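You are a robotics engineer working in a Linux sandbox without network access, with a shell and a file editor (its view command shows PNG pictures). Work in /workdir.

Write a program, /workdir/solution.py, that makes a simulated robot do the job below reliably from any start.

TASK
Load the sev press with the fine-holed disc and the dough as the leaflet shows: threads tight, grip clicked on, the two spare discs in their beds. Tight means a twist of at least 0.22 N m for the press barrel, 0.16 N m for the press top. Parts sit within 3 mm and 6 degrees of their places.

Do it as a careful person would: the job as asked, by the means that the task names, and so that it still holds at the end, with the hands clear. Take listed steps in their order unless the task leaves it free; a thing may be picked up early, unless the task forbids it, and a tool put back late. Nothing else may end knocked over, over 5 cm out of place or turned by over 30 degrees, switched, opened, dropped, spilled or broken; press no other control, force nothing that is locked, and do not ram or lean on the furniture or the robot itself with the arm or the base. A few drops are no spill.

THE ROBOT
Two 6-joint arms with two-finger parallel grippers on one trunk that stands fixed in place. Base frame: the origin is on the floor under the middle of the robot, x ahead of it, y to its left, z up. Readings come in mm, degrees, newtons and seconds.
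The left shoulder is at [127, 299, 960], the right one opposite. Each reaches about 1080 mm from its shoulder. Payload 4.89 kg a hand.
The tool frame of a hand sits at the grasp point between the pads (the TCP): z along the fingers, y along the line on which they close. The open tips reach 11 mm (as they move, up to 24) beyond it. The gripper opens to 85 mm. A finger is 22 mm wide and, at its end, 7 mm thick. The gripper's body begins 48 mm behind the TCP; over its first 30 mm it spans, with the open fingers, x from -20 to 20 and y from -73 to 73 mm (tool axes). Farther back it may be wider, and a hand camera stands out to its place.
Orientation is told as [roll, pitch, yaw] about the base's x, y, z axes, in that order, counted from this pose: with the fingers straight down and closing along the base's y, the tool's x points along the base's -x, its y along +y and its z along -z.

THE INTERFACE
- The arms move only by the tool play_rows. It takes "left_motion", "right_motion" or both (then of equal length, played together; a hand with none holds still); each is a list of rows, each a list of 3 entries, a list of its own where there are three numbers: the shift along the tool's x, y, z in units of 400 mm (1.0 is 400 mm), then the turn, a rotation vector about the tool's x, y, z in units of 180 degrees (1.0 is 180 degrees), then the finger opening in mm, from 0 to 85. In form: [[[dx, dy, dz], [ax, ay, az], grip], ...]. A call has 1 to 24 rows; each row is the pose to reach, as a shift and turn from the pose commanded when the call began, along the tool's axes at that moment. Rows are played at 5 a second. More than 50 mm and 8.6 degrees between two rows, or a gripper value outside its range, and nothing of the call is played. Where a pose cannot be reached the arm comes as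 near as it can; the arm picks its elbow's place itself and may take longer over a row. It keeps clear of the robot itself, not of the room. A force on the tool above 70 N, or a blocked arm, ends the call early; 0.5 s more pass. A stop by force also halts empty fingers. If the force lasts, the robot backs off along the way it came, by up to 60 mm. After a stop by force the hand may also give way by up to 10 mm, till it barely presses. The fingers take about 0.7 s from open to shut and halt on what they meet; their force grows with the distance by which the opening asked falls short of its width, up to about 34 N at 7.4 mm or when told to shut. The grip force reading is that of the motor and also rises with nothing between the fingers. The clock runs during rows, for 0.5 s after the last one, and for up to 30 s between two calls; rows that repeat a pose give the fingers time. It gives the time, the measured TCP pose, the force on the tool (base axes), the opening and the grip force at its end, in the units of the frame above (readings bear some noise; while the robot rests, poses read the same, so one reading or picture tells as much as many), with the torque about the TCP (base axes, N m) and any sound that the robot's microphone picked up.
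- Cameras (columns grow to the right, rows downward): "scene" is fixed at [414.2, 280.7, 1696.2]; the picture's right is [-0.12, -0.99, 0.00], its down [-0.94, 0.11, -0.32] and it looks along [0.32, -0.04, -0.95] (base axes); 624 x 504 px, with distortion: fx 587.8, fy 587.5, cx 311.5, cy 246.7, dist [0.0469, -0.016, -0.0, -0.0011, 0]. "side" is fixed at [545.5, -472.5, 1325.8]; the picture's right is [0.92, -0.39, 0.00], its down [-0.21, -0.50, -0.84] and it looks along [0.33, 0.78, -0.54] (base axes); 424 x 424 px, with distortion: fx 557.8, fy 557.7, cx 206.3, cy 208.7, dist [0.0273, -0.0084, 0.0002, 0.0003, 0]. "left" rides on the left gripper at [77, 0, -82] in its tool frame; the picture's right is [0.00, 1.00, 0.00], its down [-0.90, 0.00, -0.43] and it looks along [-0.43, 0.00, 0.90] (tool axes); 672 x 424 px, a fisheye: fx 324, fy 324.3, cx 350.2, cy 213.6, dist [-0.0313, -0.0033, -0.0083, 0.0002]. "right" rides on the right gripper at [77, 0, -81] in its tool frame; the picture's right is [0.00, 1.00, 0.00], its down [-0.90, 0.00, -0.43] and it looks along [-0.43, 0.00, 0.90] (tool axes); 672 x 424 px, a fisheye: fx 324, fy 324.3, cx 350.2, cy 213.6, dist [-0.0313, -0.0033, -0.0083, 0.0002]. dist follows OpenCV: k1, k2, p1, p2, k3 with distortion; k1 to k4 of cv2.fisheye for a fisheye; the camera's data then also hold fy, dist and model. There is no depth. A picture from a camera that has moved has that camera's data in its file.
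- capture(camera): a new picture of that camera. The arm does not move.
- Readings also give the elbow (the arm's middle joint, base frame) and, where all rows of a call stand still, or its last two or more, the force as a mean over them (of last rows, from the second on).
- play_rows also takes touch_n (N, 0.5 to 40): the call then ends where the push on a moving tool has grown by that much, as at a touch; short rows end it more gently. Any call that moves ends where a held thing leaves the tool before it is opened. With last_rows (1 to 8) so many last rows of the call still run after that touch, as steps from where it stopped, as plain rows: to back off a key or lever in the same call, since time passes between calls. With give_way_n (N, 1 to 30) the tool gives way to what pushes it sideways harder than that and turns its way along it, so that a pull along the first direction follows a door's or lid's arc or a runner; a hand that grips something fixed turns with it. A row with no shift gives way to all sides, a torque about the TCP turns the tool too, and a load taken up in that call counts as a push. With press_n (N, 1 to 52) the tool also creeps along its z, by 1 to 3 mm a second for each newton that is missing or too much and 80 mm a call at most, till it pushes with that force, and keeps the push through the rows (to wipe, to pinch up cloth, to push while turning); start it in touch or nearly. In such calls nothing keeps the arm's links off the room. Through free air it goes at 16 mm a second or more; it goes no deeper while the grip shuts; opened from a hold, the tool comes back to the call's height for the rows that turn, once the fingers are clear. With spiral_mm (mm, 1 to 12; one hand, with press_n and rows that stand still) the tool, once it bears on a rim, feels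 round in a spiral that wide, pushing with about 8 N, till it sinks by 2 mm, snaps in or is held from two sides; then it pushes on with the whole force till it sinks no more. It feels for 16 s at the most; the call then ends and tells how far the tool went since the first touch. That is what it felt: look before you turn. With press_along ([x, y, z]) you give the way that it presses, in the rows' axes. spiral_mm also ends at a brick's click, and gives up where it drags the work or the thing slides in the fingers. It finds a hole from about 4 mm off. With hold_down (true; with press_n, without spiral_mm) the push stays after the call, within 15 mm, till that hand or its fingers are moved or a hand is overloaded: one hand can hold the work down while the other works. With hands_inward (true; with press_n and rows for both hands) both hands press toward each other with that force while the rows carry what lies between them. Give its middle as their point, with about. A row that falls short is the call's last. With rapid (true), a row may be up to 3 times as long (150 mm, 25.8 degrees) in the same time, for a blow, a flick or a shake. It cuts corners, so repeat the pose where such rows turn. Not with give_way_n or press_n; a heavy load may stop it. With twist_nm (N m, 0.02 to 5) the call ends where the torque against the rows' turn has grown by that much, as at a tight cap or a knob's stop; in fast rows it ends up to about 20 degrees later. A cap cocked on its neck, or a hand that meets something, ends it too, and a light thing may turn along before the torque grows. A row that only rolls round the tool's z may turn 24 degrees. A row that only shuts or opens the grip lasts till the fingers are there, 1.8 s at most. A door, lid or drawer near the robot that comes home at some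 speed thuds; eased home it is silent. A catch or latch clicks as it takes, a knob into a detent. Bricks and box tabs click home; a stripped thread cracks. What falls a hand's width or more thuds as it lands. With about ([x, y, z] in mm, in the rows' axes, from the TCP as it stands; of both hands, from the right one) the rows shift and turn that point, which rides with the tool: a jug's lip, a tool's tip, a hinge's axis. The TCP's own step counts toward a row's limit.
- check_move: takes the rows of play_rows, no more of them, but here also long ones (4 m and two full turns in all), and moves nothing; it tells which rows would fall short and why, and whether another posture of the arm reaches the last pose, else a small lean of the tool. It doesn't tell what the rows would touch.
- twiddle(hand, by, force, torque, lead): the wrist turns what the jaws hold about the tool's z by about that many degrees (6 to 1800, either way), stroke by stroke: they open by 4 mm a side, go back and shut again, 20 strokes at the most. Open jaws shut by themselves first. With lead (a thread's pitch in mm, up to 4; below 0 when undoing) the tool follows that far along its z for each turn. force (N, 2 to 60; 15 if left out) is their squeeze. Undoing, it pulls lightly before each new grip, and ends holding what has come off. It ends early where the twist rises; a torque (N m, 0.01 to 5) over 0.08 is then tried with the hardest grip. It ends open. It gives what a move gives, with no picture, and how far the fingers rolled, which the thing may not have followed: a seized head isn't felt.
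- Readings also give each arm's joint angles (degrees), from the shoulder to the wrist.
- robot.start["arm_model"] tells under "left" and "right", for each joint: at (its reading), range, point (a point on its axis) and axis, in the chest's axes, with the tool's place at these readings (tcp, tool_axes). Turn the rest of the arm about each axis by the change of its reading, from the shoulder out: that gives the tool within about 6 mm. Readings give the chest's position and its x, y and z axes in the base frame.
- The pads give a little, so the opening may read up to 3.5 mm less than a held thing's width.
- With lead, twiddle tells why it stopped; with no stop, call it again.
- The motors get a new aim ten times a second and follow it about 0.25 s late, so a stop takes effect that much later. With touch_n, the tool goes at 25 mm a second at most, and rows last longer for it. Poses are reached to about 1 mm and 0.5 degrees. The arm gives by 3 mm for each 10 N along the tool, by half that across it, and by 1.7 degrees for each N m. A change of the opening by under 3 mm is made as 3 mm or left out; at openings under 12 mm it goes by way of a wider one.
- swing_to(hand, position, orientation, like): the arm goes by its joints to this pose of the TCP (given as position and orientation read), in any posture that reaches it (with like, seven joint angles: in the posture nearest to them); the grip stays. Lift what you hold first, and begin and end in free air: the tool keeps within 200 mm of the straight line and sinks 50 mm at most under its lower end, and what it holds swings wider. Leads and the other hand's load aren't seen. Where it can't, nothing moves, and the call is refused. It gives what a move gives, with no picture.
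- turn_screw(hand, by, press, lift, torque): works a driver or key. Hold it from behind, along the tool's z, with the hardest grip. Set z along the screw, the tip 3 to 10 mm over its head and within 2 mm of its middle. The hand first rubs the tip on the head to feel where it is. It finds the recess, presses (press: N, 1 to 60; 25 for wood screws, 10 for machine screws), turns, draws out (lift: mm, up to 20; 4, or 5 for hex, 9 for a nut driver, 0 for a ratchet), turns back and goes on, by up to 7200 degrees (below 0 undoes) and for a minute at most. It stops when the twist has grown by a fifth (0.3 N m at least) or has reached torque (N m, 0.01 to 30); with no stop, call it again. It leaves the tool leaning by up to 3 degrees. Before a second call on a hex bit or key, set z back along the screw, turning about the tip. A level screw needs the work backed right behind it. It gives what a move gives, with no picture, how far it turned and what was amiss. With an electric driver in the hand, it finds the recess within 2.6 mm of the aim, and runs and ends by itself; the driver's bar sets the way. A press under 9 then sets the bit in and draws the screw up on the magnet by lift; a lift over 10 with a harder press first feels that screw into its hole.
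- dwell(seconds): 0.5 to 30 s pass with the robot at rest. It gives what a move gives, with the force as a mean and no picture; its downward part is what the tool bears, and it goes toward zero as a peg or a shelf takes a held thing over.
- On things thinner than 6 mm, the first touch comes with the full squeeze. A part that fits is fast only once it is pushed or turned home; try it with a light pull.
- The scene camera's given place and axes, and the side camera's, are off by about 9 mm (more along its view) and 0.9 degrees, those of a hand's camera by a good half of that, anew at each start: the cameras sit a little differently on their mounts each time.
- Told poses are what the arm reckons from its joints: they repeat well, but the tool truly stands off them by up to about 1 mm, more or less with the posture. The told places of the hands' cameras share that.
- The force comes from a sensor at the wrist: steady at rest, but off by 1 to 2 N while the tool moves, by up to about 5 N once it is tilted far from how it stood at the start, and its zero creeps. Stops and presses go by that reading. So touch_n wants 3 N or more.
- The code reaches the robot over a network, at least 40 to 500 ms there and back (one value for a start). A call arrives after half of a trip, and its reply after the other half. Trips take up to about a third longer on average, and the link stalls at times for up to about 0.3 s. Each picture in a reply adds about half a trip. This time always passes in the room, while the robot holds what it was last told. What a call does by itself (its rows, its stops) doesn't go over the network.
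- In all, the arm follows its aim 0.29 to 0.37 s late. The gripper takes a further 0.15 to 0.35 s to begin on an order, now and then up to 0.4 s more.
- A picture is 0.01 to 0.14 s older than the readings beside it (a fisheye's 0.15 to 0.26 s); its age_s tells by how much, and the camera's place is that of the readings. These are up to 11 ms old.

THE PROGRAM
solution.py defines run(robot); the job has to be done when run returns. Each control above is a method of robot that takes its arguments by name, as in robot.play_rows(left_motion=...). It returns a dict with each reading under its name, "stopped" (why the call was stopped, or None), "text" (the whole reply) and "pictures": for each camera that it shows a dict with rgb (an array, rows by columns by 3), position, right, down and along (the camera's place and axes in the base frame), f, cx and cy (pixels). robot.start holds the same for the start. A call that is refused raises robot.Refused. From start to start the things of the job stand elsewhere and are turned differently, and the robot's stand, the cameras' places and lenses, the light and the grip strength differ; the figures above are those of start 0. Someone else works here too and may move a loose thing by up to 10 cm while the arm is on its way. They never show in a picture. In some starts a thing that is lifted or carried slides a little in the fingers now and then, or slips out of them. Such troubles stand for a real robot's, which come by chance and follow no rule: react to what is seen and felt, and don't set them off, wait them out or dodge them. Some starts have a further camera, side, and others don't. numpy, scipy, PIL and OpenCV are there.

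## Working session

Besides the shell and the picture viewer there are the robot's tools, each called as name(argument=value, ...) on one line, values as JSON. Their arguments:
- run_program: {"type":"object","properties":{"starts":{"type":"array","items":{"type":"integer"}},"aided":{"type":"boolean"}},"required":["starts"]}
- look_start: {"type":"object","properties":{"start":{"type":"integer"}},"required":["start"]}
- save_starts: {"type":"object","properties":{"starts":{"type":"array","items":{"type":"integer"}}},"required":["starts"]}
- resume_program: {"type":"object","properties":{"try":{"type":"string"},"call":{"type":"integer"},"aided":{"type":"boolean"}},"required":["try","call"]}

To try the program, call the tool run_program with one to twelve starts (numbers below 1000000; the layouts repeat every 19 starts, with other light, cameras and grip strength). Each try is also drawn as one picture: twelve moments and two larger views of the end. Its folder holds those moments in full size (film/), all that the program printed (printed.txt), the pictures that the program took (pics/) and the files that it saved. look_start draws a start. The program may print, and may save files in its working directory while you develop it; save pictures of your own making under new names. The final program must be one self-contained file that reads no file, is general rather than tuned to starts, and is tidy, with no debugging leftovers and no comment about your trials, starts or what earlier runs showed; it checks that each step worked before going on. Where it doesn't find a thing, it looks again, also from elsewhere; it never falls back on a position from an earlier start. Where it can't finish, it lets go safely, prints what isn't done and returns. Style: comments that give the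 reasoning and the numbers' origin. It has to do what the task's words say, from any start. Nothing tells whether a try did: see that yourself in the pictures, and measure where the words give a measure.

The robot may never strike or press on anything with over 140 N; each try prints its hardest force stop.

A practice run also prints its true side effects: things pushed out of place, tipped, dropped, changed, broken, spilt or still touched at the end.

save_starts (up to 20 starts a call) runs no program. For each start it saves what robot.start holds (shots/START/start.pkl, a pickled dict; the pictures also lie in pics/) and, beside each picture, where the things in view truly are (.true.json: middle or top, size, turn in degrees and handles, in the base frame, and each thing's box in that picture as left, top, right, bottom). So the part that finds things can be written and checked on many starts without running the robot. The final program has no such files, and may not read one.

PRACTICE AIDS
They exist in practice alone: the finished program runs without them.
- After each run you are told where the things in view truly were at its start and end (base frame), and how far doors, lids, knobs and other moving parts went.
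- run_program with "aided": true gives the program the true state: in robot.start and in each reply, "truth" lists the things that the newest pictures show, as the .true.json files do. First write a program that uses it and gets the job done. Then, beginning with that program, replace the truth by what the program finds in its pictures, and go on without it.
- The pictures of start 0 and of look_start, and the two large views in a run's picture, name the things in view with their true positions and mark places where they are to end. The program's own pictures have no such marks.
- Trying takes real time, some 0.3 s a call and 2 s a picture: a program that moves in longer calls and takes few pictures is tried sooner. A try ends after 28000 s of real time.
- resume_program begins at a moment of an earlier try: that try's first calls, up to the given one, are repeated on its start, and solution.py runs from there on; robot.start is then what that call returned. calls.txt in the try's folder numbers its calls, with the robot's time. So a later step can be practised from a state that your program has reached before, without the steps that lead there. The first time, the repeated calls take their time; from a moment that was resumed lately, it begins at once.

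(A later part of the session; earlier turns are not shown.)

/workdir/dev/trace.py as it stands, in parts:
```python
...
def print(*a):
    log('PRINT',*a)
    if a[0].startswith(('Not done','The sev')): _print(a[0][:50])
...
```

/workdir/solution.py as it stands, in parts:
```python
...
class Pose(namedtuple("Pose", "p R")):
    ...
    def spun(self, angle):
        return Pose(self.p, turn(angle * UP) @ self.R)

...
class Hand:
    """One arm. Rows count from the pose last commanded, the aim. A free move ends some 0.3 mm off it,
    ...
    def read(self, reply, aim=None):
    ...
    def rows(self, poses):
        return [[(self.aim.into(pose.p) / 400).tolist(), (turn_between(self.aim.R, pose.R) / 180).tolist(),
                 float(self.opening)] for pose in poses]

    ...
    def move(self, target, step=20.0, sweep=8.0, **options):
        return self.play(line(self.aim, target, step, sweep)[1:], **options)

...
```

resume_program(try="061_start28", call=42, aided=true)

```text
start 28: the program ran to its end; ended at 187 s after 67 calls; force stops 0; side effects: none; picture: runs/062_start28/film.png
truly, at the start (base frame, mm): sev press stand middle [808.0, 229.0, 754.0], turned -94.0 degrees; six-sided ring middle [680.0, 382.0, 749.0], turned -121.0 degrees; fine-holed disc middle [686.0, 145.0, 761.0], turned -101.0 degrees; potato dough roll middle [773.0, 42.0, 770.0], turned -80.0 degrees; plunger middle [896.0, 430.0, 795.0], turned 162.0 degrees; star disc middle [672.0, 69.0, 761.0], turned -101.0 degrees; slotted disc middle [701.0, 222.0, 761.0], turned -101.0 degrees; press barrel middle [702.0, 482.0, 765.0], turned 166.0 degrees; press top middle [815.0, 424.0, 753.0], turned -80.0 degrees; wooden palm grip middle [907.0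, 251.0, 759.0], turned -104.0 degrees; disc board middle [686.0, 145.0, 750.0], turned -101.0 degrees; steel saucer middle [857.0, 50.0, 745.0], turned 180.0 degrees; folded blue t-shirt middle [825.0, -178.0, 771.0], turned -89.0 degrees; folded blue t-shirt middle [823.0, -175.0, 750.0], turned -91.0 degrees
truly, at the end (base frame, mm): sev press stand middle [808.0, 229.0, 754.0], turned -94.0 degrees; six-sided ring middle [680.0, 382.0, 749.0], turned -121.0 degrees; fine-holed disc middle [686.0, 145.0, 761.0], turned -101.0 degrees; potato dough roll middle [773.0, 42.0, 770.0], turned -80.0 degrees; plunger middle [896.0, 430.0, 795.0], turned 162.0 degrees; star disc middle [672.0, 69.0, 761.0], turned -101.0 degrees; slotted disc middle [701.0, 222.0, 761.0], turned -101.0 degrees; press barrel middle [702.0, 482.0, 765.0], turned 166.0 degrees; press top middle [815.0, 424.0, 753.0], turned -80.0 degrees; wooden palm grip middle [907.0, 251.0, 759.0], turned -104.0 degrees; steel saucer middle [857.0, 50.0, 745.0], turned 180.0 degrees; disc board middle [686.0, 145.0, 750.0], turned -101.0 degrees; folded blue t-shirt middle [825.0, -178.0, 771.0], turned -89.0 degrees; folded blue t-shirt middle [823.0, -175.0, 750.0], turned -91.0 degrees; sev press leaflet middle [1068.0, 239.0, 873.0], turned -90.0 degrees; orange t-shirt middle [1064.0, -161.0, 773.0], its own corners (two of the hem, then the upper outer ends) [[985.0, -168.0, 741.0], [1057.0, -156.0, 741.0], [1115.0, -260.0, 741.0], [1010.0, -85.0, 741.0]], the middle of its top edge [1149.0, -184.0, 745.0], 20% lying open
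```

```bash
cd /workdir && cat runs/062*/out.txt | cut -c1-900
```

```text
50.0>(91.5s)50.5 40.0>(1.6s)40.5 39.5>(1.2s)40.5 39.0>(1.3s)40.5 38.5>(1.2s)40.5 38.0>(1.9s)37.3 37.5>(1.2s)37.3 37.0>(1.2s)37.3 36.5>(1.2s)37.3 36.0>(1.2s)37.3 
50.0>(1.6s)50.5 40.0>(1.6s)40.5 38.6>(1.3s)40.5 38.6>(1.2s)40.5 37.2>(1.8s)37.3 37.2>(1.3s)37.3 
50.0>(1.6s)50.5 40.0>(1.4s)40.5 38.3>(1.9s)37.3 38.3>(1.2s)37.3 38.3>(1.2s)37.3 38.3>(1.3s)37.3 
50.0>(1.4s)50.5 40.0>(1.6s)40.5 37.6>(1.9s)37.3 37.6>(1.2s)37.3 37.6>(1.2s)37.3 
50.0>(1.7s)50.5 40.0>(1.6s)40.5 41.0>(1.2s)40.5 41.0>(1.2s)40.5 41.4>(1.2s)40.5 41.8>(1.2s)40.5 41.8>(1.2s)40.5 
50.0>(1.8s)50.5 40.0>(1.6s)40.5 42.4>(1.2s)43.2 42.4>(1.2s)43.2 
50.0>(1.6s)50.5 36.0>(1.6s)36.5 37.4>(1.2s)36.5 37.4>(1.2s)36.5 37.4>(1.3s)36.5 
30.0>(1.4s)30.5 37.4>(1.3s)37.3 30.0>(1.9s)30.5 37.4>(1.6s)37.3 30.0>(1.6s)30.5 37.4>(1.6s)37.3 47.0>(1.5s)47.2 37.4>(1.4s)37.3 47.0>(1.6s)47.2 37.4>(1.6s)37.3 47.0>(1.8s)47.2 37.4>(1.6s)37.3 70.0>(1.8s)70.5 37.4>(1.6s)37.3 70.0>(1.7s)70.5 37.4>(1.6s)37.3 41.0>(1.2s)41.3 37.4>(1.9s)37.3 41.0>(1.3s)41.3 37.4>(1.9s)37.3 
time: 186.6
left_position: [772.6, 41.5, 854.3]
left_orientation: [0.1, 0.2, 0.3]
left_ft_force: [-0.5, -0.7, -0.3]
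left_mean force: [-0.38, -0.78, -0.09]
left_wrist_torque: [0.11, -0.07, -0.01]
left_grip_width: 37.3
left_grip_force: 0.0
left_joint angles: [18.4, 50.5, 0.0, 59.4, 109.8, 90.0, 18.7]
left_elbow: [368.9, 310.0, 1229.9]
right_position: [480.3, -329.7, 1080.4]
right_orientation: [0.1, 0.0, -0.1]
right_ft_force: [-0.6, -0.1, 0.3]
right_mean force: [-0.42, -0.09, 0.31]
right_wrist_torque: [0.01, -0.08, 0.0]
right_grip_width: 85.3
right_grip_force: 0.1
right_joint angles: [-6.1, -10.8, 0.0, 108.9, 98.1, 89.9, -6.0]
right_elbow: [-19.0, -405.1, 1377.1]
left joints allow a turn about the tool's z of: [190.0, -150.0]
chest position: [0.1, -0.1, 959.9]
chest axes: [[1.0, 0.0, 0.0], [0.0, 1.0, 0.0], [0.0, 0.0, 1.0]]
```

```bash
cd /workdir
cat > dev/x9.py <<'EOF'


def run(robot):
    h=Hand(robot,'left'); home=h.pose; rng=np.random.default_rng()
    F=open('out.txt','w')
    def go(w,n=1):
        h.opening=w; r=robot.play_rows(left_motion=h.rows([h.aim]*n)); h.read(r,h.aim); dt=r['time']-go.t; go.t=r['time']; go.r=r
        return '%.1f/%.1f%s '%(h.width,h.squeeze,'STOP' if h.stopped else '')
    go.t=0
    for i in range(24):
        y=rng.uniform(-80,80); h.opening=50; h.move(home.spun(y),sweep=8)
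        s='%4d '%y+go(39.3)+go(39.3)+'| '+go(37.75)+go(37.75)+go(37.75)
        print(s,file=F,flush=True); go(50)
EOF
cat src/[a-h]_*.py dev/x9.py > solution.py
```

```text
(no output)
```

resume_program(try="061_start28", call=42, aided=true)

```text
start 28: the program ran to its end; ended at 317 s after 168 calls; force stops 0; side effects: none; picture: runs/063_start28/film.png
truly, at the start (base frame, mm): sev press stand middle [808.0, 229.0, 754.0], turned -94.0 degrees; six-sided ring middle [680.0, 382.0, 749.0], turned -121.0 degrees; fine-holed disc middle [686.0, 145.0, 761.0], turned -101.0 degrees; potato dough roll middle [773.0, 42.0, 770.0], turned -80.0 degrees; plunger middle [896.0, 430.0, 795.0], turned 162.0 degrees; star disc middle [672.0, 69.0, 761.0], turned -101.0 degrees; slotted disc middle [701.0, 222.0, 761.0], turned -101.0 degrees; press barrel middle [702.0, 482.0, 765.0], turned 166.0 degrees; press top middle [815.0, 424.0, 753.0], turned -80.0 degrees; wooden palm grip middle [907.0, 251.0, 759.0], turned -104.0 degrees; disc board middle [686.0, 145.0, 750.0], turned -101.0 degrees; steel saucer middle [857.0, 50.0, 745.0], turned 180.0 degrees; folded blue t-shirt middle [825.0, -178.0, 771.0], turned -89.0 degrees; folded blue t-shirt middle [823.0, -175.0, 750.0], turned -91.0 degrees
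truly, at the end (base frame, mm): sev press stand middle [808.0, 229.0, 754.0], turned -94.0 degrees; six-sided ring middle [680.0, 382.0, 749.0], turned -121.0 degrees; fine-holed disc middle [686.0, 145.0, 761.0], turned -101.0 degrees; potato dough roll middle [773.0, 41.0, 770.0], turned -77.0 degrees; plunger middle [896.0, 430.0, 795.0], turned 162.0 degrees; star disc middle [672.0, 69.0, 761.0], turned -101.0 degrees; slotted disc middle [701.0, 222.0, 761.0], turned -101.0 degrees; press barrel middle [702.0, 482.0, 765.0], turned 166.0 degrees; press top middle [815.0, 424.0, 753.0], turned -80.0 degrees; wooden palm grip middle [907.0, 251.0, 759.0], turned -104.0 degrees; steel saucer middle [857.0, 50.0, 745.0], turned 180.0 degrees; disc board middle [686.0, 145.0, 750.0], turned -101.0 degrees; folded blue t-shirt middle [823.0, -175.0, 750.0], turned -91.0 degrees; folded blue t-shirt middle [825.0, -178.0, 771.0], turned -89.0 degrees; sev press leaflet middle [1068.0, 239.0, 873.0], turned -90.0 degrees; orange t-shirt middle [1064.0, -161.0, 773.0], its own corners (two of the hem, then the upper outer ends) [[985.0, -168.0, 741.0], [1057.0, -156.0, 741.0], [1115.0, -260.0, 741.0], [1010.0, -85.0, 741.0]], the middle of its top edge [1149.0, -184.0, 745.0], 20% lying open
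```

```bash
cd /workdir && cat runs/063*/out.txt
```

```text
 -42 40.0/0.1 40.0/0.0 | 37.3/1.0 37.3/1.0 37.3/1.0 
 -41 39.2/0.5 39.2/0.6 | 38.1/0.2STOP 38.3/0.6 38.3/1.5 
   4 39.2/0.5 39.2/0.3 | 41.6/0.0STOP 38.1/0.8 38.1/1.1 
 -57 39.2/0.3 39.2/0.9 | 38.1/1.4STOP 38.1/0.4 38.1/1.1 
   4 40.0/0.5 40.0/0.0 | 37.5/2.0 37.5/2.0 37.5/1.2 
 -47 39.2/0.0 39.2/0.1 | 39.2/0.0 39.2/0.2 39.2/0.0 
 -34 39.7/0.1 39.7/0.0 | 39.7/0.1 39.7/0.1 39.7/0.0 
 -54 39.7/0.4 39.7/0.3 | 38.1/1.1STOP 38.1/0.7 38.1/1.6 
  29 39.2/0.7 39.2/0.7 | 38.3/0.0STOP 38.9/1.1 38.3/0.7 
   6 40.5/0.0STOP 40.5/0.1 | 38.1/1.4 38.1/0.9 38.1/1.3 
 -13 39.2/0.6 39.2/0.2 | 38.3/0.7 38.3/0.9 38.3/0.7 
 -27 39.7/0.0 39.7/0.6 | 38.3/0.1STOP 38.3/0.7 38.3/0.5 
  41 39.7/0.7 39.7/0.6 | 39.7/1.4STOP 38.1/1.1 38.1/1.1 
  46 39.2/0.6 39.2/0.7 | 48.1/0.1STOP 38.3/0.9 38.3/1.1 
  73 39.7/0.9 39.7/0.1 | 47.5/0.8STOP 38.1/0.4 38.3/0.4 
 -57 39.2/1.0 39.2/0.7 | 38.3/0.1STOP 38.3/0.0 38.3/0.5 
 -12 39.2/0.0 39.2/0.0 | 39.2/0.0 39.2/0.1 39.2/0.1 
 -56 39.7/0.2 39.7/0.6 | 47.5/0.9STOP 38.3/0.5 38.3/0.9 
  17 39.2/0.5 39.7/0.6 | 38.1/0.8 38.1/1.3 38.1/1.4 
  68 39.7/0.1 39.7/0.1 | 37.3/0.8 37.3/1.1 37.3/0.6 
 -16 39.2/0.4 39.2/0.5 | 47.5/0.1STOP 38.1/0.4 38.1/1.0 
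 -51 40.0/0.1 40.0/0.1 | 38.1/0.6STOP 37.5/0.9 38.1/0.7 
  21 40.0/0.7 40.0/0.1 | 37.3/1.4 37.3/1.1 37.3/0.9 
   5 39.7/0.8 39.2/0.4 | 45.1/1.9STOP 38.3/0.9 38.3/0.7 
```

```bash
cd /workdir
cat > dev/x9.py <<'EOF'


def run(robot):
    h=Hand(robot,'left'); home=h.pose; rng=np.random.default_rng()
    F=open('out.txt','w')
    def go(*ws):
        h.opening=ws[-1]; rows=h.rows([h.aim]*len(ws))
        for r,w in zip(rows,ws): r[2]=float(w)
        r=robot.play_rows(left_motion=rows); h.read(r,h.aim); dt=r['time']-go.t; go.t=r['time']; go.r=r
        return '(%.1f)%.1f/%.1f%s '%(dt,h.width,h.squeeze,'STOP'+h.stopped[14:17] if h.stopped else '')
    go.t=0
    for i in range(40):
        y=rng.uniform(-80,80); h.opening=50; h.move(home.spun(y),sweep=8); go(47); a=(0,.1,.6,1.2)[i%4]
        s='%.1f '%a+go(*[37.5,37.5+a]*4,37.5)+go(37.5)[5:]+go(37.5)[5:]
        print(s,file=F,flush=True); go(50)
EOF
cat src/[a-h]_*.py dev/x9.py > solution.py
```

```text
(no output)
```

resume_program(try="061_start28", call=42, aided=true)

```text
start 28: the program ran to its end; ended at 498 s after 240 calls; force stops 0; side effects: none; picture: runs/064_start28/film.png
truly, at the start (base frame, mm): sev press stand middle [808.0, 229.0, 754.0], turned -94.0 degrees; six-sided ring middle [680.0, 382.0, 749.0], turned -121.0 degrees; fine-holed disc middle [686.0, 145.0, 761.0], turned -101.0 degrees; potato dough roll middle [773.0, 42.0, 770.0], turned -80.0 degrees; plunger middle [896.0, 430.0, 795.0], turned 162.0 degrees; star disc middle [672.0, 69.0, 761.0], turned -101.0 degrees; slotted disc middle [701.0, 222.0, 761.0], turned -101.0 degrees; press barrel middle [702.0, 482.0, 765.0], turned 166.0 degrees; press top middle [815.0, 424.0, 753.0], turned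 -80.0 degrees; wooden palm grip middle [907.0, 251.0, 759.0], turned -104.0 degrees; disc board middle [686.0, 145.0, 750.0], turned -101.0 degrees; steel saucer middle [857.0, 50.0, 745.0], turned 180.0 degrees; folded blue t-shirt middle [825.0, -178.0, 771.0], turned -89.0 degrees; folded blue t-shirt middle [823.0, -175.0, 750.0], turned -91.0 degrees
truly, at the end (base frame, mm): sev press stand middle [808.0, 229.0, 754.0], turned -94.0 degrees; six-sided ring middle [680.0, 382.0, 749.0], turned -121.0 degrees; fine-holed disc middle [686.0, 145.0, 761.0], turned -101.0 degrees; potato dough roll middle [772.0, 41.0, 770.0], turned -74.0 degrees; plunger middle [896.0, 430.0, 795.0], turned 162.0 degrees; star disc middle [672.0, 69.0, 761.0], turned -101.0 degrees; slotted disc middle [701.0, 222.0, 761.0], turned -101.0 degrees; press barrel middle [702.0, 482.0, 765.0], turned 166.0 degrees; press top middle [815.0, 424.0, 753.0], turned -80.0 degrees; wooden palm grip middle [907.0, 251.0, 759.0], turned -104.0 degrees; steel saucer middle [857.0, 50.0, 745.0], turned 180.0 degrees; disc board middle [686.0, 145.0, 750.0], turned -101.0 degrees; folded blue t-shirt middle [823.0, -175.0, 750.0], turned -91.0 degrees; folded blue t-shirt middle [825.0, -178.0, 771.0], turned -89.0 degrees; sev press leaflet middle [1068.0, 239.0, 873.0], turned -90.0 degrees; orange t-shirt middle [1064.0, -161.0, 773.0], its own corners (two of the hem, then the upper outer ends) [[985.0, -168.0, 741.0], [1057.0, -156.0, 741.0], [1115.0, -260.0, 741.0], [1010.0, -85.0, 741.0]], the middle of its top edge [1149.0, -184.0, 745.0], 20% lying open
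```

```bash
cd /workdir && sort -s -k1,1 runs/064*/out.txt
```

```text
0.0 (2.1)37.5/1.1STOP 7  37.5/1.1 37.5/0.5 
0.0 (3.2)38.1/0.4 38.1/1.4 38.1/0.8 
0.0 (1.9)38.1/1.5STOP 6  38.1/1.2 38.1/1.4 
0.0 (2.1)38.9/0.0STOP 7  38.1/0.6 38.1/0.4 
0.0 (3.1)38.3/1.1 38.3/0.7 38.3/0.4 
0.0 (3.0)37.5/1.3 37.5/0.6 37.5/0.8 
0.0 (3.0)38.1/0.2 38.1/0.2 38.1/0.5 
0.0 (3.2)37.5/1.1 37.5/0.8 37.5/0.8 
0.0 (3.0)38.3/1.1 38.3/0.9 38.3/0.5 
0.0 (1.9)37.5/0.1STOP 5  37.5/0.6 37.5/0.3 
0.1 (3.0)38.1/0.8 38.1/0.6 38.1/0.6 
0.1 (2.0)38.3/0.6STOP 6  38.1/0.2 38.1/0.4 
0.1 (2.4)38.1/0.6STOP 6  38.1/1.3 38.1/0.7 
0.1 (1.9)37.3/0.1STOP 5  37.5/0.6 37.5/0.4 
0.1 (3.0)37.5/1.0 37.5/1.3 37.5/1.7 
0.1 (3.0)38.1/0.6 38.1/0.3 37.5/0.6 
0.1 (3.1)36.7/1.1 36.7/1.0 36.7/0.9 
0.1 (3.0)37.5/0.2 37.5/0.4 37.5/0.8 
0.1 (3.1)37.5/0.6 37.5/0.0 37.5/0.3 
0.1 (3.0)38.1/0.6 38.1/0.6 38.1/1.0 
0.6 (3.0)38.3/0.7 38.3/0.7 38.3/0.8 
0.6 (3.0)37.5/1.7 37.5/1.3 37.5/1.1 
0.6 (3.3)38.1/1.3 38.1/1.0 38.1/1.3 
0.6 (3.0)38.1/0.2 38.1/0.5 38.1/0.8 
0.6 (3.0)38.1/1.3 38.1/0.5 38.1/0.9 
0.6 (3.8)38.9/0.1 38.9/0.1 38.9/0.0 
0.6 (3.0)38.1/0.4 38.1/0.6 38.1/0.8 
0.6 (3.1)38.1/0.4 38.1/0.1 38.1/1.2 
0.6 (2.8)38.1/0.5 38.1/0.3 38.1/0.4 
0.6 (3.2)39.2/0.1 39.2/0.1 39.2/0.1 
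1.2 (3.0)37.5/1.1 37.5/1.6 37.5/1.3 
1.2 (3.0)38.1/1.0 38.1/1.2 38.1/0.8 
1.2 (4.2)38.1/1.5 38.1/2.4 38.1/1.3 
1.2 (3.2)37.3/0.3 37.3/0.4 37.3/0.0 
1.2 (3.0)38.3/0.2 38.3/0.1 38.3/0.7 
1.2 (3.0)38.1/0.6 38.1/0.2 38.1/0.9 
1.2 (3.0)38.3/1.1 38.3/0.7 38.3/0.7 
1.2 (3.0)38.1/0.0 38.1/0.3 38.1/0.4 
1.2 (3.4)38.1/0.7 38.1/1.0 38.1/0.4 
1.2 (2.8)37.5/0.8 37.5/0.6 37.5/0.5 
```

```bash
cd /workdir && ls && wc -l src/*.py && cat dev/x9.py && cat dev/build.sh
```

```text
__pycache__
dev
old
pics
runs
shots
solution.py
src
start0
tmp
  150 src/a_head.py
   71 src/b_parts.py
  207 src/c_view.py
  203 src/d_find.py
   86 src/e_hand.py
  183 src/f_scene.py
  501 src/g_work.py
  312 src/h_job.py
 1713 total


def run(robot):
    h=Hand(robot,'left'); home=h.pose; rng=np.random.default_rng()
    F=open('out.txt','w')
    def go(*ws):
        h.opening=ws[-1]; rows=h.rows([h.aim]*len(ws))
        for r,w in zip(rows,ws): r[2]=float(w)
        r=robot.play_rows(left_motion=rows); h.read(r,h.aim); dt=r['time']-go.t; go.t=r['time']; go.r=r
        return '(%.1f)%.1f/%.1f%s '%(dt,h.width,h.squeeze,'STOP'+h.stopped[14:17] if h.stopped else '')
    go.t=0
    for i in range(40):
        y=rng.uniform(-80,80); h.opening=50; h.move(home.spun(y),sweep=8); go(47); a=(0,.1,.6,1.2)[i%4]
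        s='%.1f '%a+go(*[37.5,37.5+a]*4,37.5)+go(37.5)[5:]+go(37.5)[5:]
        print(s,file=F,flush=True); go(50)
cd /workdir; cat src/[a-h]_*.py > solution.py; [ "$1" = dbg ] && cat dev/trace.py >> solution.py; python3 -m pyflakes solution.py 2>/dev/null; python3 -m py_compile solution.py; wc -l solution.py
```

```bash
cd /workdir && cat src/a_*.py src/b_*.py src/c_*.py
```

```text
"""Loads the sev press as its leaflet shows.

The left hand calibrates its camera on the stand, finds every part by fitting the part's shape to the
edges in its pictures, and looks again before each grasp and after each step. The right hand only
holds the plunger's rod while the grip is clicked on.
Lengths are in mm, angles in degrees, forces in N, all in the base frame unless said otherwise.
"""
import contextlib
import copy
import itertools
from collections import namedtuple

import cv2
import numpy as np
from scipy import ndimage
from scipy.optimize import least_squares
from scipy.spatial import cKDTree
from scipy.spatial.transform import Rotation


class Trouble(Exception):
    """A step did not go as planned."""


class NoRoom(Trouble):
    """No grasp is free and within reach."""


class StandMoved(Trouble):
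    """The stand has to be found again."""


# ---------------------------------------------------------------- poses

UP = np.array([0.0, 0.0, 1.0])


def vec(*values):
    return np.array(values, float)


def norm(v):
    return np.linalg.norm(v, axis=-1)


def unit(v):
    return v / (norm(v)[..., None] + 1e-12)


def turn(rotvec):
    return Rotation.from_rotvec(rotvec, degrees=True).as_matrix()


def turn_between(a, b):
    """The rotation vector, in the axes a, that takes a to b."""
    return Rotation.from_matrix(a.T @ b).as_rotvec(degrees=True)


def wrap(angle, period=360.0):
    return (angle + period / 2) % period - period / 2


class Pose(namedtuple("Pose", "p R")):
    """A place and its axes (the columns of R)."""

    def of(self, points):
        return np.asarray(points, float) @ self.R.T + self.p

    def into(self, points):
        return (np.asarray(points, float) - self.p) @ self.R

    def __matmul__(self, other):
        return Pose(self.of(other.p), self.R @ other.R)

    def inverse(self):
        return Pose(-self.p @ self.R, self.R.T)

    def shifted(self, shift):
        return Pose(self.p + shift, self.R)

    def raised(self, height):
        return self.shifted(height * UP)

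    def at_height(self, z):
        return self.raised(z - self.p[2])

    def spun(self, angle):
        return Pose(self.p, turn(angle * UP) @ self.R)

    @property
    def yaw(self):
        return np.degrees(np.arctan2(-self.R[0, 1], self.R[1, 1]))

    @property
    def tilt(self):
        return np.degrees(np.arccos(np.clip(self.R[2, 2], -1, 1)))

    @property
    def heading(self):
        """The way that the z axis leans."""
        return np.degrees(np.arctan2(self.R[1, 2], self.R[0, 2]))

    @property
    def tipping(self):
        """The least turn that takes the vertical to the line of the z axis."""
        return turn(wrap(self.tilt, 180) * unit(np.cross(UP, self.R[:, 2])))


def upright(p, yaw=0.0):
    return Pose(np.array(p, float), turn(yaw * UP))


def line(a, b, step, sweep=8.0):
    """Poses from a to b, at most `step` mm and `sweep` degrees apart. Yaw goes the way that the wrist
    can: never through 180."""
    lean_a, lean_b = a.spun(-a.yaw).R, b.spun(-b.yaw).R
    lean, yaw = turn_between(lean_a, lean_b), b.yaw - a.yaw
    count = int(max(norm(b.p - a.p) / step, np.hypot(norm(lean), yaw) / sweep)) + 1
    return [Pose(a.p + t * (b.p - a.p), lean_a @ turn(t * lean)).spun(a.yaw + t * yaw)
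            for t in np.linspace(0, 1, count + 1)]


FINGERS_DOWN = np.diag([-1.0, 1.0, -1.0])


def tool_axes(yaw, lean=0.0):
    """Fingers down; with a positive lean they point away from the camera's side of the hand."""
    return turn(yaw * UP) @ turn(vec(0, -lean, 0)) @ FINGERS_DOWN


def tip_reach(opening):
    """How far the tips stand beyond the TCP: they swing on 57 mm links, from 11 (open) to 24."""
    return np.sqrt(57.1 ** 2 - (opening / 2 - 4.9) ** 2) - 32.5


def hand_boxes(opening):
    """Fingers, links and body of the gripper as (low corner, high corner) in the tool's axes."""
    half, tip = opening / 2, tip_reach(opening)
    one_side = [((-11, half, tip - 16), (11, half + 9, tip)),
                ((-11, half, tip - 38), (11, half + 16, tip - 16)),
                ((-20, half + 2, tip - 62), (20, half + 32, tip - 36)),
                ((-20, 0, -85), (20, 73, tip - 62))]
    other_side = [((a[0], -b[1], a[2]), (b[0], -a[1], b[2])) for a, b in one_side]
    return np.array(one_side + other_side + [((-38, -42, -150), (38, 42, -68))], float)


def corners(boxes):
    return np.array([list(itertools.product(*box.T)) for box in boxes])


# ---------------------------------------------------------------- the parts' shapes

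def circle(radius, z, x=0.0, y=0.0, corners=48):
    a = np.arange(corners) * 2 * np.pi / corners
    return np.c_[x + radius * np.cos(a), y + radius * np.sin(a), np.full(corners, float(z))]


def hexagon(across_flats, z, x=0.0):
    return circle(across_flats / np.sqrt(3), z, x, corners=6)


def lathe(*profile):
    """A convex round solid from (radius, height) pairs."""
    return np.vstack([circle(radius, z) for radius, z in profile])


def slab(length, width, heights, corner):
    return np.vstack([circle(corner, z, i * (length / 2 - corner), j * (width / 2 - corner), 16)
                      for z in heights for i in (-1, 1) for j in (-1, 1)])


def on_leaflet(across, up):
    """Points of the leaflet's face, which leans back by 35 degrees from its foot."""
    return np.array([(a, u, 0.0) for a in across for u in up]) @ turn(vec(55, 0, 0)).T + 2 * UP


# A part's origin is the middle of its underside. It is a union of convex solids, whose outline
# shows in a picture, with recesses whose edges show too; these open upwards (1) or downwards (-1).
# A turn by `period` about its axis leaves it the same; that is 0 if it is round. Sizes are the kit's own.
Recess = namedtuple("Recess", "rim depth opens", defaults=(0.0, 1))
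Part = namedtuple("Part", "name solids recesses period", defaults=((), 0))

TABLE_HEIGHT = 740.0  # nominal; it is measured along with the camera's mount
STAND_LENGTH, STAND_WIDTH, STAND_HEIGHT, POCKET_DEPTH, BED_DEPTH = 214.0, 96.0, 28.0, 7.0, 4.0
POCKET_X, BED_X = -62.0, {"star": 6.0, "slotted": 68.0}
DISC_HEIGHT, BOARD_HEIGHT, POST_HEIGHT = 2.4, 10.0, 20.0  # the discs come on the posts of a board
RING_HEIGHT, LIP_HEIGHT = 18.4, 3.4
BARREL_HEIGHT, DOUGH_HEIGHT, PLUNGER_HEIGHT, TOP_HEIGHT, GRIP_HEIGHT = 105.0, 60.0, 110.0, 26.0, 38.0

STAND = Part("stand", [slab(STAND_LENGTH, STAND_WIDTH, (0, STAND_HEIGHT), 8)],
             [Recess(hexagon(58.7, STAND_HEIGHT - 0.4, POCKET_X), POCKET_DEPTH - 1.4)]
             + [Recess(circle(25.9, STAND_HEIGHT - 0.4, x), BED_DEPTH - 0.6) for x in BED_X.values()], 360)
DISCS = {kind: Part(f"{kind} disc", [circle(24.6, DISC_HEIGHT)], (), period)
         for kind, period in (("star", 60), ("slotted", 180), ("fine-holed", 0))}
RING = Part("ring", [np.vstack([hexagon(57, 0), hexagon(57, 9)]), lathe((28.3, 9), (28.3, RING_HEIGHT))],
            [Recess(circle(20, LIP_HEIGHT), LIP_HEIGHT)], 60)
BARREL = Part("barrel", [lathe((24.7, 0), (24.7, BARREL_HEIGHT))],
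              [Recess(circle(22.3, 0), opens=-1), Recess(circle(22.3, BARREL_HEIGHT))])
DOUGH = Part("dough", [lathe((17, 0), (19.5, 4.5), (20.3, 30), (19.5, 57.5), (15.5, DOUGH_HEIGHT))])
SQUEEZED_DOUGH = DOUGH._replace(solids=[DOUGH.solids[0] * (1, 0.92, 1)])
PLUNGER = Part("plunger", [lathe((21.5, 0), (21.5, 6)), lathe((6, 6), (6, 108), (4.5, PLUNGER_HEIGHT))])
TOP = Part("top", [lathe((28.8, 0), (28.8, 12), (27.8, 15)), lathe((11, 13), (11, TOP_HEIGHT))],
           [Recess(circle(26.2, -0.5), opens=-1), Recess(circle(7.7, 11), opens=-1),
            Recess(circle(6.8, TOP_HEIGHT - 0.5))])
GRIP = Part("grip", [lathe((13.7, 0), (13.7, 14)),
                     lathe((13.7, 14), (21, 21), (21, 29), (18, 34), (12, 37), (4, GRIP_HEIGHT))])
# The leaflet is as white as the table, so it is found by the dark plan in its lower right corner.
LEAFLET = Part("leaflet", [on_leaflet((-70, 70), (15, 76))], (), 360)
LEAFLET_FACE = on_leaflet(np.arange(-340, 85, 12), np.arange(0, 325, 12))


def body(part):
    return np.vstack(part.solids)


def above(part, height):
    """What shows of a part that is sunk in a seat up to this height."""
    return part._replace(solids=[np.maximum(solid, (-np.inf, -np.inf, height))
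                                 for solid in part.solids if solid[:, 2].max() > height])


# ---------------------------------------------------------------- pictures and shape fitting

def sample(image, pixels, how=cv2.INTER_LINEAR):
    pixels = pixels.astype(np.float32)
    return cv2.remap(image, pixels[..., 0], pixels[..., 1], how)


class View:
    """One picture with its camera. `mount` corrects the told pose: a shift and a turn in the camera's
    axes, then a shift in the base's. A camera's pictures share it, so a calibration reaches them all."""

    def __init__(self, picture, mount):
        axes = np.array([picture["right"], picture["down"], picture["along"]], float).T
        self.told = Pose(vec(*picture["position"]), Rotation.from_matrix(axes).as_matrix())
        self.mount = mount
        self.focal = vec(picture["f"], picture.get("fy", picture["f"]))
        self.centre = vec(picture["cx"], picture["cy"])
        self.dist = np.array(picture.get("dist", np.zeros(5)), float)
        self.fisheye = picture.get("model") == "fisheye"
        self.rgb = cv2.GaussianBlur(np.asarray(picture["rgb"], np.float32), (0, 0), 0.7)
        self.usable = np.zeros(self.rgb.shape[:2], np.float32)
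        self.usable[4:-4, 4:-4] = 1
        if self.fisheye:  # the lens's image circle ends about 60 degrees off its axis
            rows, columns = np.indices(self.usable.shape)
            self.usable[np.hypot(columns - self.centre[0], rows - self.centre[1]) > self.focal[0]] = 0
        # Every part is redder than it is blue, measured against the white table: the picture's bright pixels.
        colours = self.rgb[self.usable > 0]
        ranked = colours[np.argsort(colours.sum(1))]
        red, green, blue = np.moveaxis(self.rgb / np.median(ranked[len(ranked) * 6 // 10:], 0), -1, 0)
        self.warmth = (red - blue) / (red + 0.1)
        self.redness, self.yellowness = (red - green) / (red + 0.1), (green - blue) / (green + 0.1)

    @property
    def camera(self):
        return self.told.shifted(self.mount[6:]) @ Pose(self.mount[:3], turn(self.mount[3:6]))

    def project(self, points):
        x, y, z = np.moveaxis(self.camera.into(points), -1, 0)
        k = self.dist
        if self.fisheye:
            r = np.hypot(x, y) + 1e-9
            t = np.minimum(np.arctan2(r, z), 1.4)
            scale = t * np.polyval([k[3], k[2], k[1], k[0], 1], t * t) / r
            u, v = x * scale, y * scale
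        else:
            x, y = np.clip(x / z, -1.2, 1.2), np.clip(y / z, -1.2, 1.2)
            r2 = x * x + y * y
            scale = np.polyval([k[4], k[1], k[0], 1], r2)
            u = x * scale + 2 * k[2] * x * y + k[3] * (r2 + 2 * x * x)
            v = y * scale + k[2] * (r2 + 2 * y * y) + 2 * k[3] * x * y
        return np.stack([u, v], -1) * self.focal + self.centre

    def hide(self, solid, margin=5):
        """Ignore the pixels that a convex solid covers."""
        hull = cv2.convexHull(np.round(self.project(solid)).astype(np.int32))
        cv2.fillConvexPoly(self.usable, hull, 0)
        cv2.polylines(self.usable, [hull], True, 0, 2 * margin)

    def outline(self, part, pose, spacing=2.5):
        """Points of the part's visible edges, `spacing` pixels apart, and their outward normals
        in the picture."""
        eye = self.camera.p
        ahead = unit(pose.p - eye)
        across = unit(np.cross(self.camera.R[:, 1], ahead))
        pinhole = Pose(eye, np.c_[across, np.cross(ahead, across), ahead])

        def flat(points):  # a pinhole view, in which straight edges stay straight
            q = pinhole.into(points)
            return q[:, :2] / q[:, 2:] * self.focal[0]

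        def trace(loop):
            loop = np.vstack([loop, loop[:1]])
            length = np.r_[0, np.cumsum(norm(np.diff(flat(loop), axis=0)))]
            marks = np.arange(spacing / 2, length[-1] - 0.1, spacing)
            return [np.stack([np.interp(marks + d, length, c) for c in loop.T], 1) for d in (0, 0.1)]

        solids = [pose.of(solid) for solid in part.solids]
        loops = [s[cv2.convexHull(flat(s).astype(np.float32), returnPoints=False)[:, 0]] for s in solids]
        pairs = []
        for loop in loops:
            points, onward = trace(loop)
            for other in (flat(o).astype(np.float32) for o in loops if o is not loop):
                shows = np.array([cv2.pointPolygonTest(other, tuple(q), True) < -0.5 for q in flat(points)], bool)
                points, onward = points[shows], onward[shows]
            pairs.append((points, onward))
        for rim, depth, opens in part.recesses:
            if (pose.into(eye)[2] - rim[0, 2]) * opens < 0:  # away from the camera
                continue
            # Where the recess's wall faces the camera, the clear edge is the one at the wall's foot.
            points, onward = trace(pose.of(rim))
            faces = np.sum(np.cross(pose.R[:, 2], onward - points) * (eye - points), 1) > 0
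            sink = np.outer(faces, depth * pose.R[:, 2])
            pairs.append((points - sink, onward - sink))
        points, onward = (np.vstack(column) for column in zip(*pairs))
        along = unit(self.project(onward) - self.project(points))
        return points, np.c_[along[:, 1], -along[:, 0]]

    def nearest_edges(self, pixels, normals, reach):
        """Along each normal, the offset of the strongest colour step within reach, and its height."""
        offsets = np.arange(-reach - 0.75, reach + 0.76, 0.25)
        profile = sample(self.rgb, pixels[:, None] + offsets[:, None] * normals[:, None], cv2.INTER_CUBIC)
        step = norm(profile[:, 4:] - profile[:, :-4])
        before, here, after = step[:, :-2], step[:, 1:-1], step[:, 2:]
        peaks = here * ((here >= before) & (here > after))
        best = np.argmax(peaks * np.exp(-0.5 * (offsets[3:-3] / reach) ** 2), 1)
        a, b, c, height = (x[np.arange(len(best)), best] for x in (before, here, after, peaks))
        return offsets[3:-3][best] + 0.125 * np.clip((c - a) / (2 * b - a - c + 1e-6), -1, 1), height


# Which of a pose's six freedoms (shift x, y, z, turn x, y, z) a fit may use.
SLIDE, SLIDE_SPIN, SHIFT, SHIFT_SPIN = (np.eye(6)[axes] for axes in ([0, 1], [0, 1, 5], [0, 1, 2], [0, 1, 2, 5]))


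def fit(views, part, pose, freedoms, reaches=(5, 3, 2, 2), calibrate=False, least_shown=0.0):
    """Moves the pose, and with `calibrate` the camera's mount, till the part's edges lie on the
    pictures' edges. Gives the pose and the share of visible edge points that match within a pixel.
    Of all the points, the share `least_shown` counts as visible in any case."""
    count, match = len(freedoms), 0.0
    for reach in reaches:
        slopes, misses, visible, total = [], [], 0, 0
        for view in views:
            points, normals = view.outline(part, pose)
            pixels = view.project(points)
            miss, height = view.nearest_edges(pixels, normals, reach)
            shows = sample(view.usable, pixels[None])[0] > 0.99
            visible, total = visible + shows.sum(), total + len(shows)
            keep = shows & (height > 5)  # grey levels per pixel: above the cameras' grain
            slope = np.stack([np.sum((view.project(points + 0.1 * e) - pixels) * normals, 1) * 10
                              for e in np.eye(3)], 1)
            columns = np.c_[slope, np.radians(np.cross(points - pose.p, slope))] @ freedoms.T
            if calibrate:
                eye, axes = view.camera
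                columns = np.c_[columns, -slope @ axes, -np.radians(np.cross(points - eye, slope)) @ axes]
            slopes.append(columns[keep])
            misses.append(miss[keep])
        slopes, misses = np.vstack(slopes), np.concatenate(misses)
        if len(misses) < 10:
            return pose, 0.0
        step = np.zeros(slopes.shape[1])
        for scale in np.geomspace(reach, max(0.5, reach / 5), 6):  # ever harder on stray edges
            weighted = slopes.T / (1 + ((misses - slopes @ step) / scale) ** 2)
            step = np.linalg.solve(weighted @ slopes + 0.05 * np.eye(len(step)), weighted @ misses)
        change = step[:count] @ freedoms
        pose = Pose(pose.p + change[:3], turn(change[3:]) @ pose.R)
        if calibrate:
            views[0].mount[:6] += step[count:]
        match = np.sum(np.abs(misses - slopes @ step) < 1) / max(visible, least_shown * total)
    return pose, match


def search(views, part, poses, radius, pitch=1.5, ways=np.eye(3)[:2]):
    """The poses, each shifted along these ways by up to `radius`: first the one whose edges match best,
    then the best elsewhere, and so on."""
    steps = np.arange(-(radius // pitch), radius // pitch + 1) * pitch
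    shifts = np.array([s for s in itertools.product(steps, repeat=len(ways)) if norm(s) <= radius]) @ ways
    scores = np.zeros((len(poses), len(shifts)))
    for view, (index, pose) in itertools.product(views, enumerate(poses)):
        half = max(1.2, 0.7 * pitch * view.focal[0] / norm(pose.p - view.camera.p))
        points, normals = view.outline(part, pose, max(5, 2 * half))
        pixels = view.project(points + shifts[:, None])
        step = norm(sample(view.rgb, pixels + half * normals) - sample(view.rgb, pixels - half * normals))
        # Steps count up to 40 grey levels, so that a whole outline beats a piece of a stark one.
        scores[index] += np.where(sample(view.usable, pixels) > 0.99, np.minimum(step, 40), 15).mean(1)
    while scores.any():
        index, shift = np.unravel_index(scores.argmax(), scores.shape)
        yield poses[index].shifted(shifts[shift])
        scores[:, norm(shifts - shifts[shift]) < 15] = 0


def disc_pattern(kind):
    """The edges of a disc's openings, drawn at 4 pixels a mm round the picture's middle."""
    if kind == "star":
        shapes = [circle(1, 0, corners=12)[:, :2] * np.tile([5.0, 11.5], 6)[:, None]]
    elif kind == "slotted":
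        shapes = [vec((-x, y - 1.2), (x, y - 1.2), (x, y + 1.2), (-x, y + 1.2))
                  for x, y in ((12, -10), (16, 0), (12, 10))]
    else:
        shapes = [circle(0.9, 0, x, y, 8)[:, :2]
                  for n in range(5) for x, y, _ in circle(4.5 * n, 0, corners=max(1, 6 * n))]
    drawing = np.zeros((169, 169), np.uint8)
    cv2.fillPoly(drawing, [np.round((s * 4 + 84) * 16).astype(np.int32) for s in shapes], 255, cv2.LINE_AA, 4)
    return edge_strength(cv2.GaussianBlur(drawing.astype(np.float32), (0, 0), 1.5))


def edge_strength(image):
    squares = sum(cv2.Sobel(image, cv2.CV_32F, *order) ** 2 for order in ((1, 0), (0, 1)))
    return np.sqrt(np.atleast_3d(squares).sum(2)) / 8


def read_disc(view, pose):
    """Which disc lies at the pose: the part, its pose turned like its pattern, and the likeness."""
    x, y = np.meshgrid(*[np.arange(-84, 85) / 4] * 2)
    pixels = view.project(pose.of(np.stack([x, y, np.full_like(x, DISC_HEIGHT - 0.5)], -1)))
    inside = (np.hypot(x, y) < 20.5) & (sample(view.usable, pixels) > 0.99)
    if inside.sum() < 5000:  # a quarter of the face
        return None, pose, 0.0
    seen = np.sqrt(edge_strength(sample(view.rgb, pixels))[inside])
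    guesses = []
    for kind, disc in DISCS.items():
        pattern, period = np.sqrt(disc_pattern(kind)), disc.period or 60
        for angle in range(-period // 2, period // 2):
            turned = cv2.warpAffine(pattern, cv2.getRotationMatrix2D((84, 84), -angle, 1), (169, 169))
            guesses.append((np.corrcoef(seen, turned[inside])[0, 1], kind, angle))
    likeness, kind, angle = max(guesses)
    return DISCS[kind], pose @ upright((0, 0, 0), angle), likeness
```

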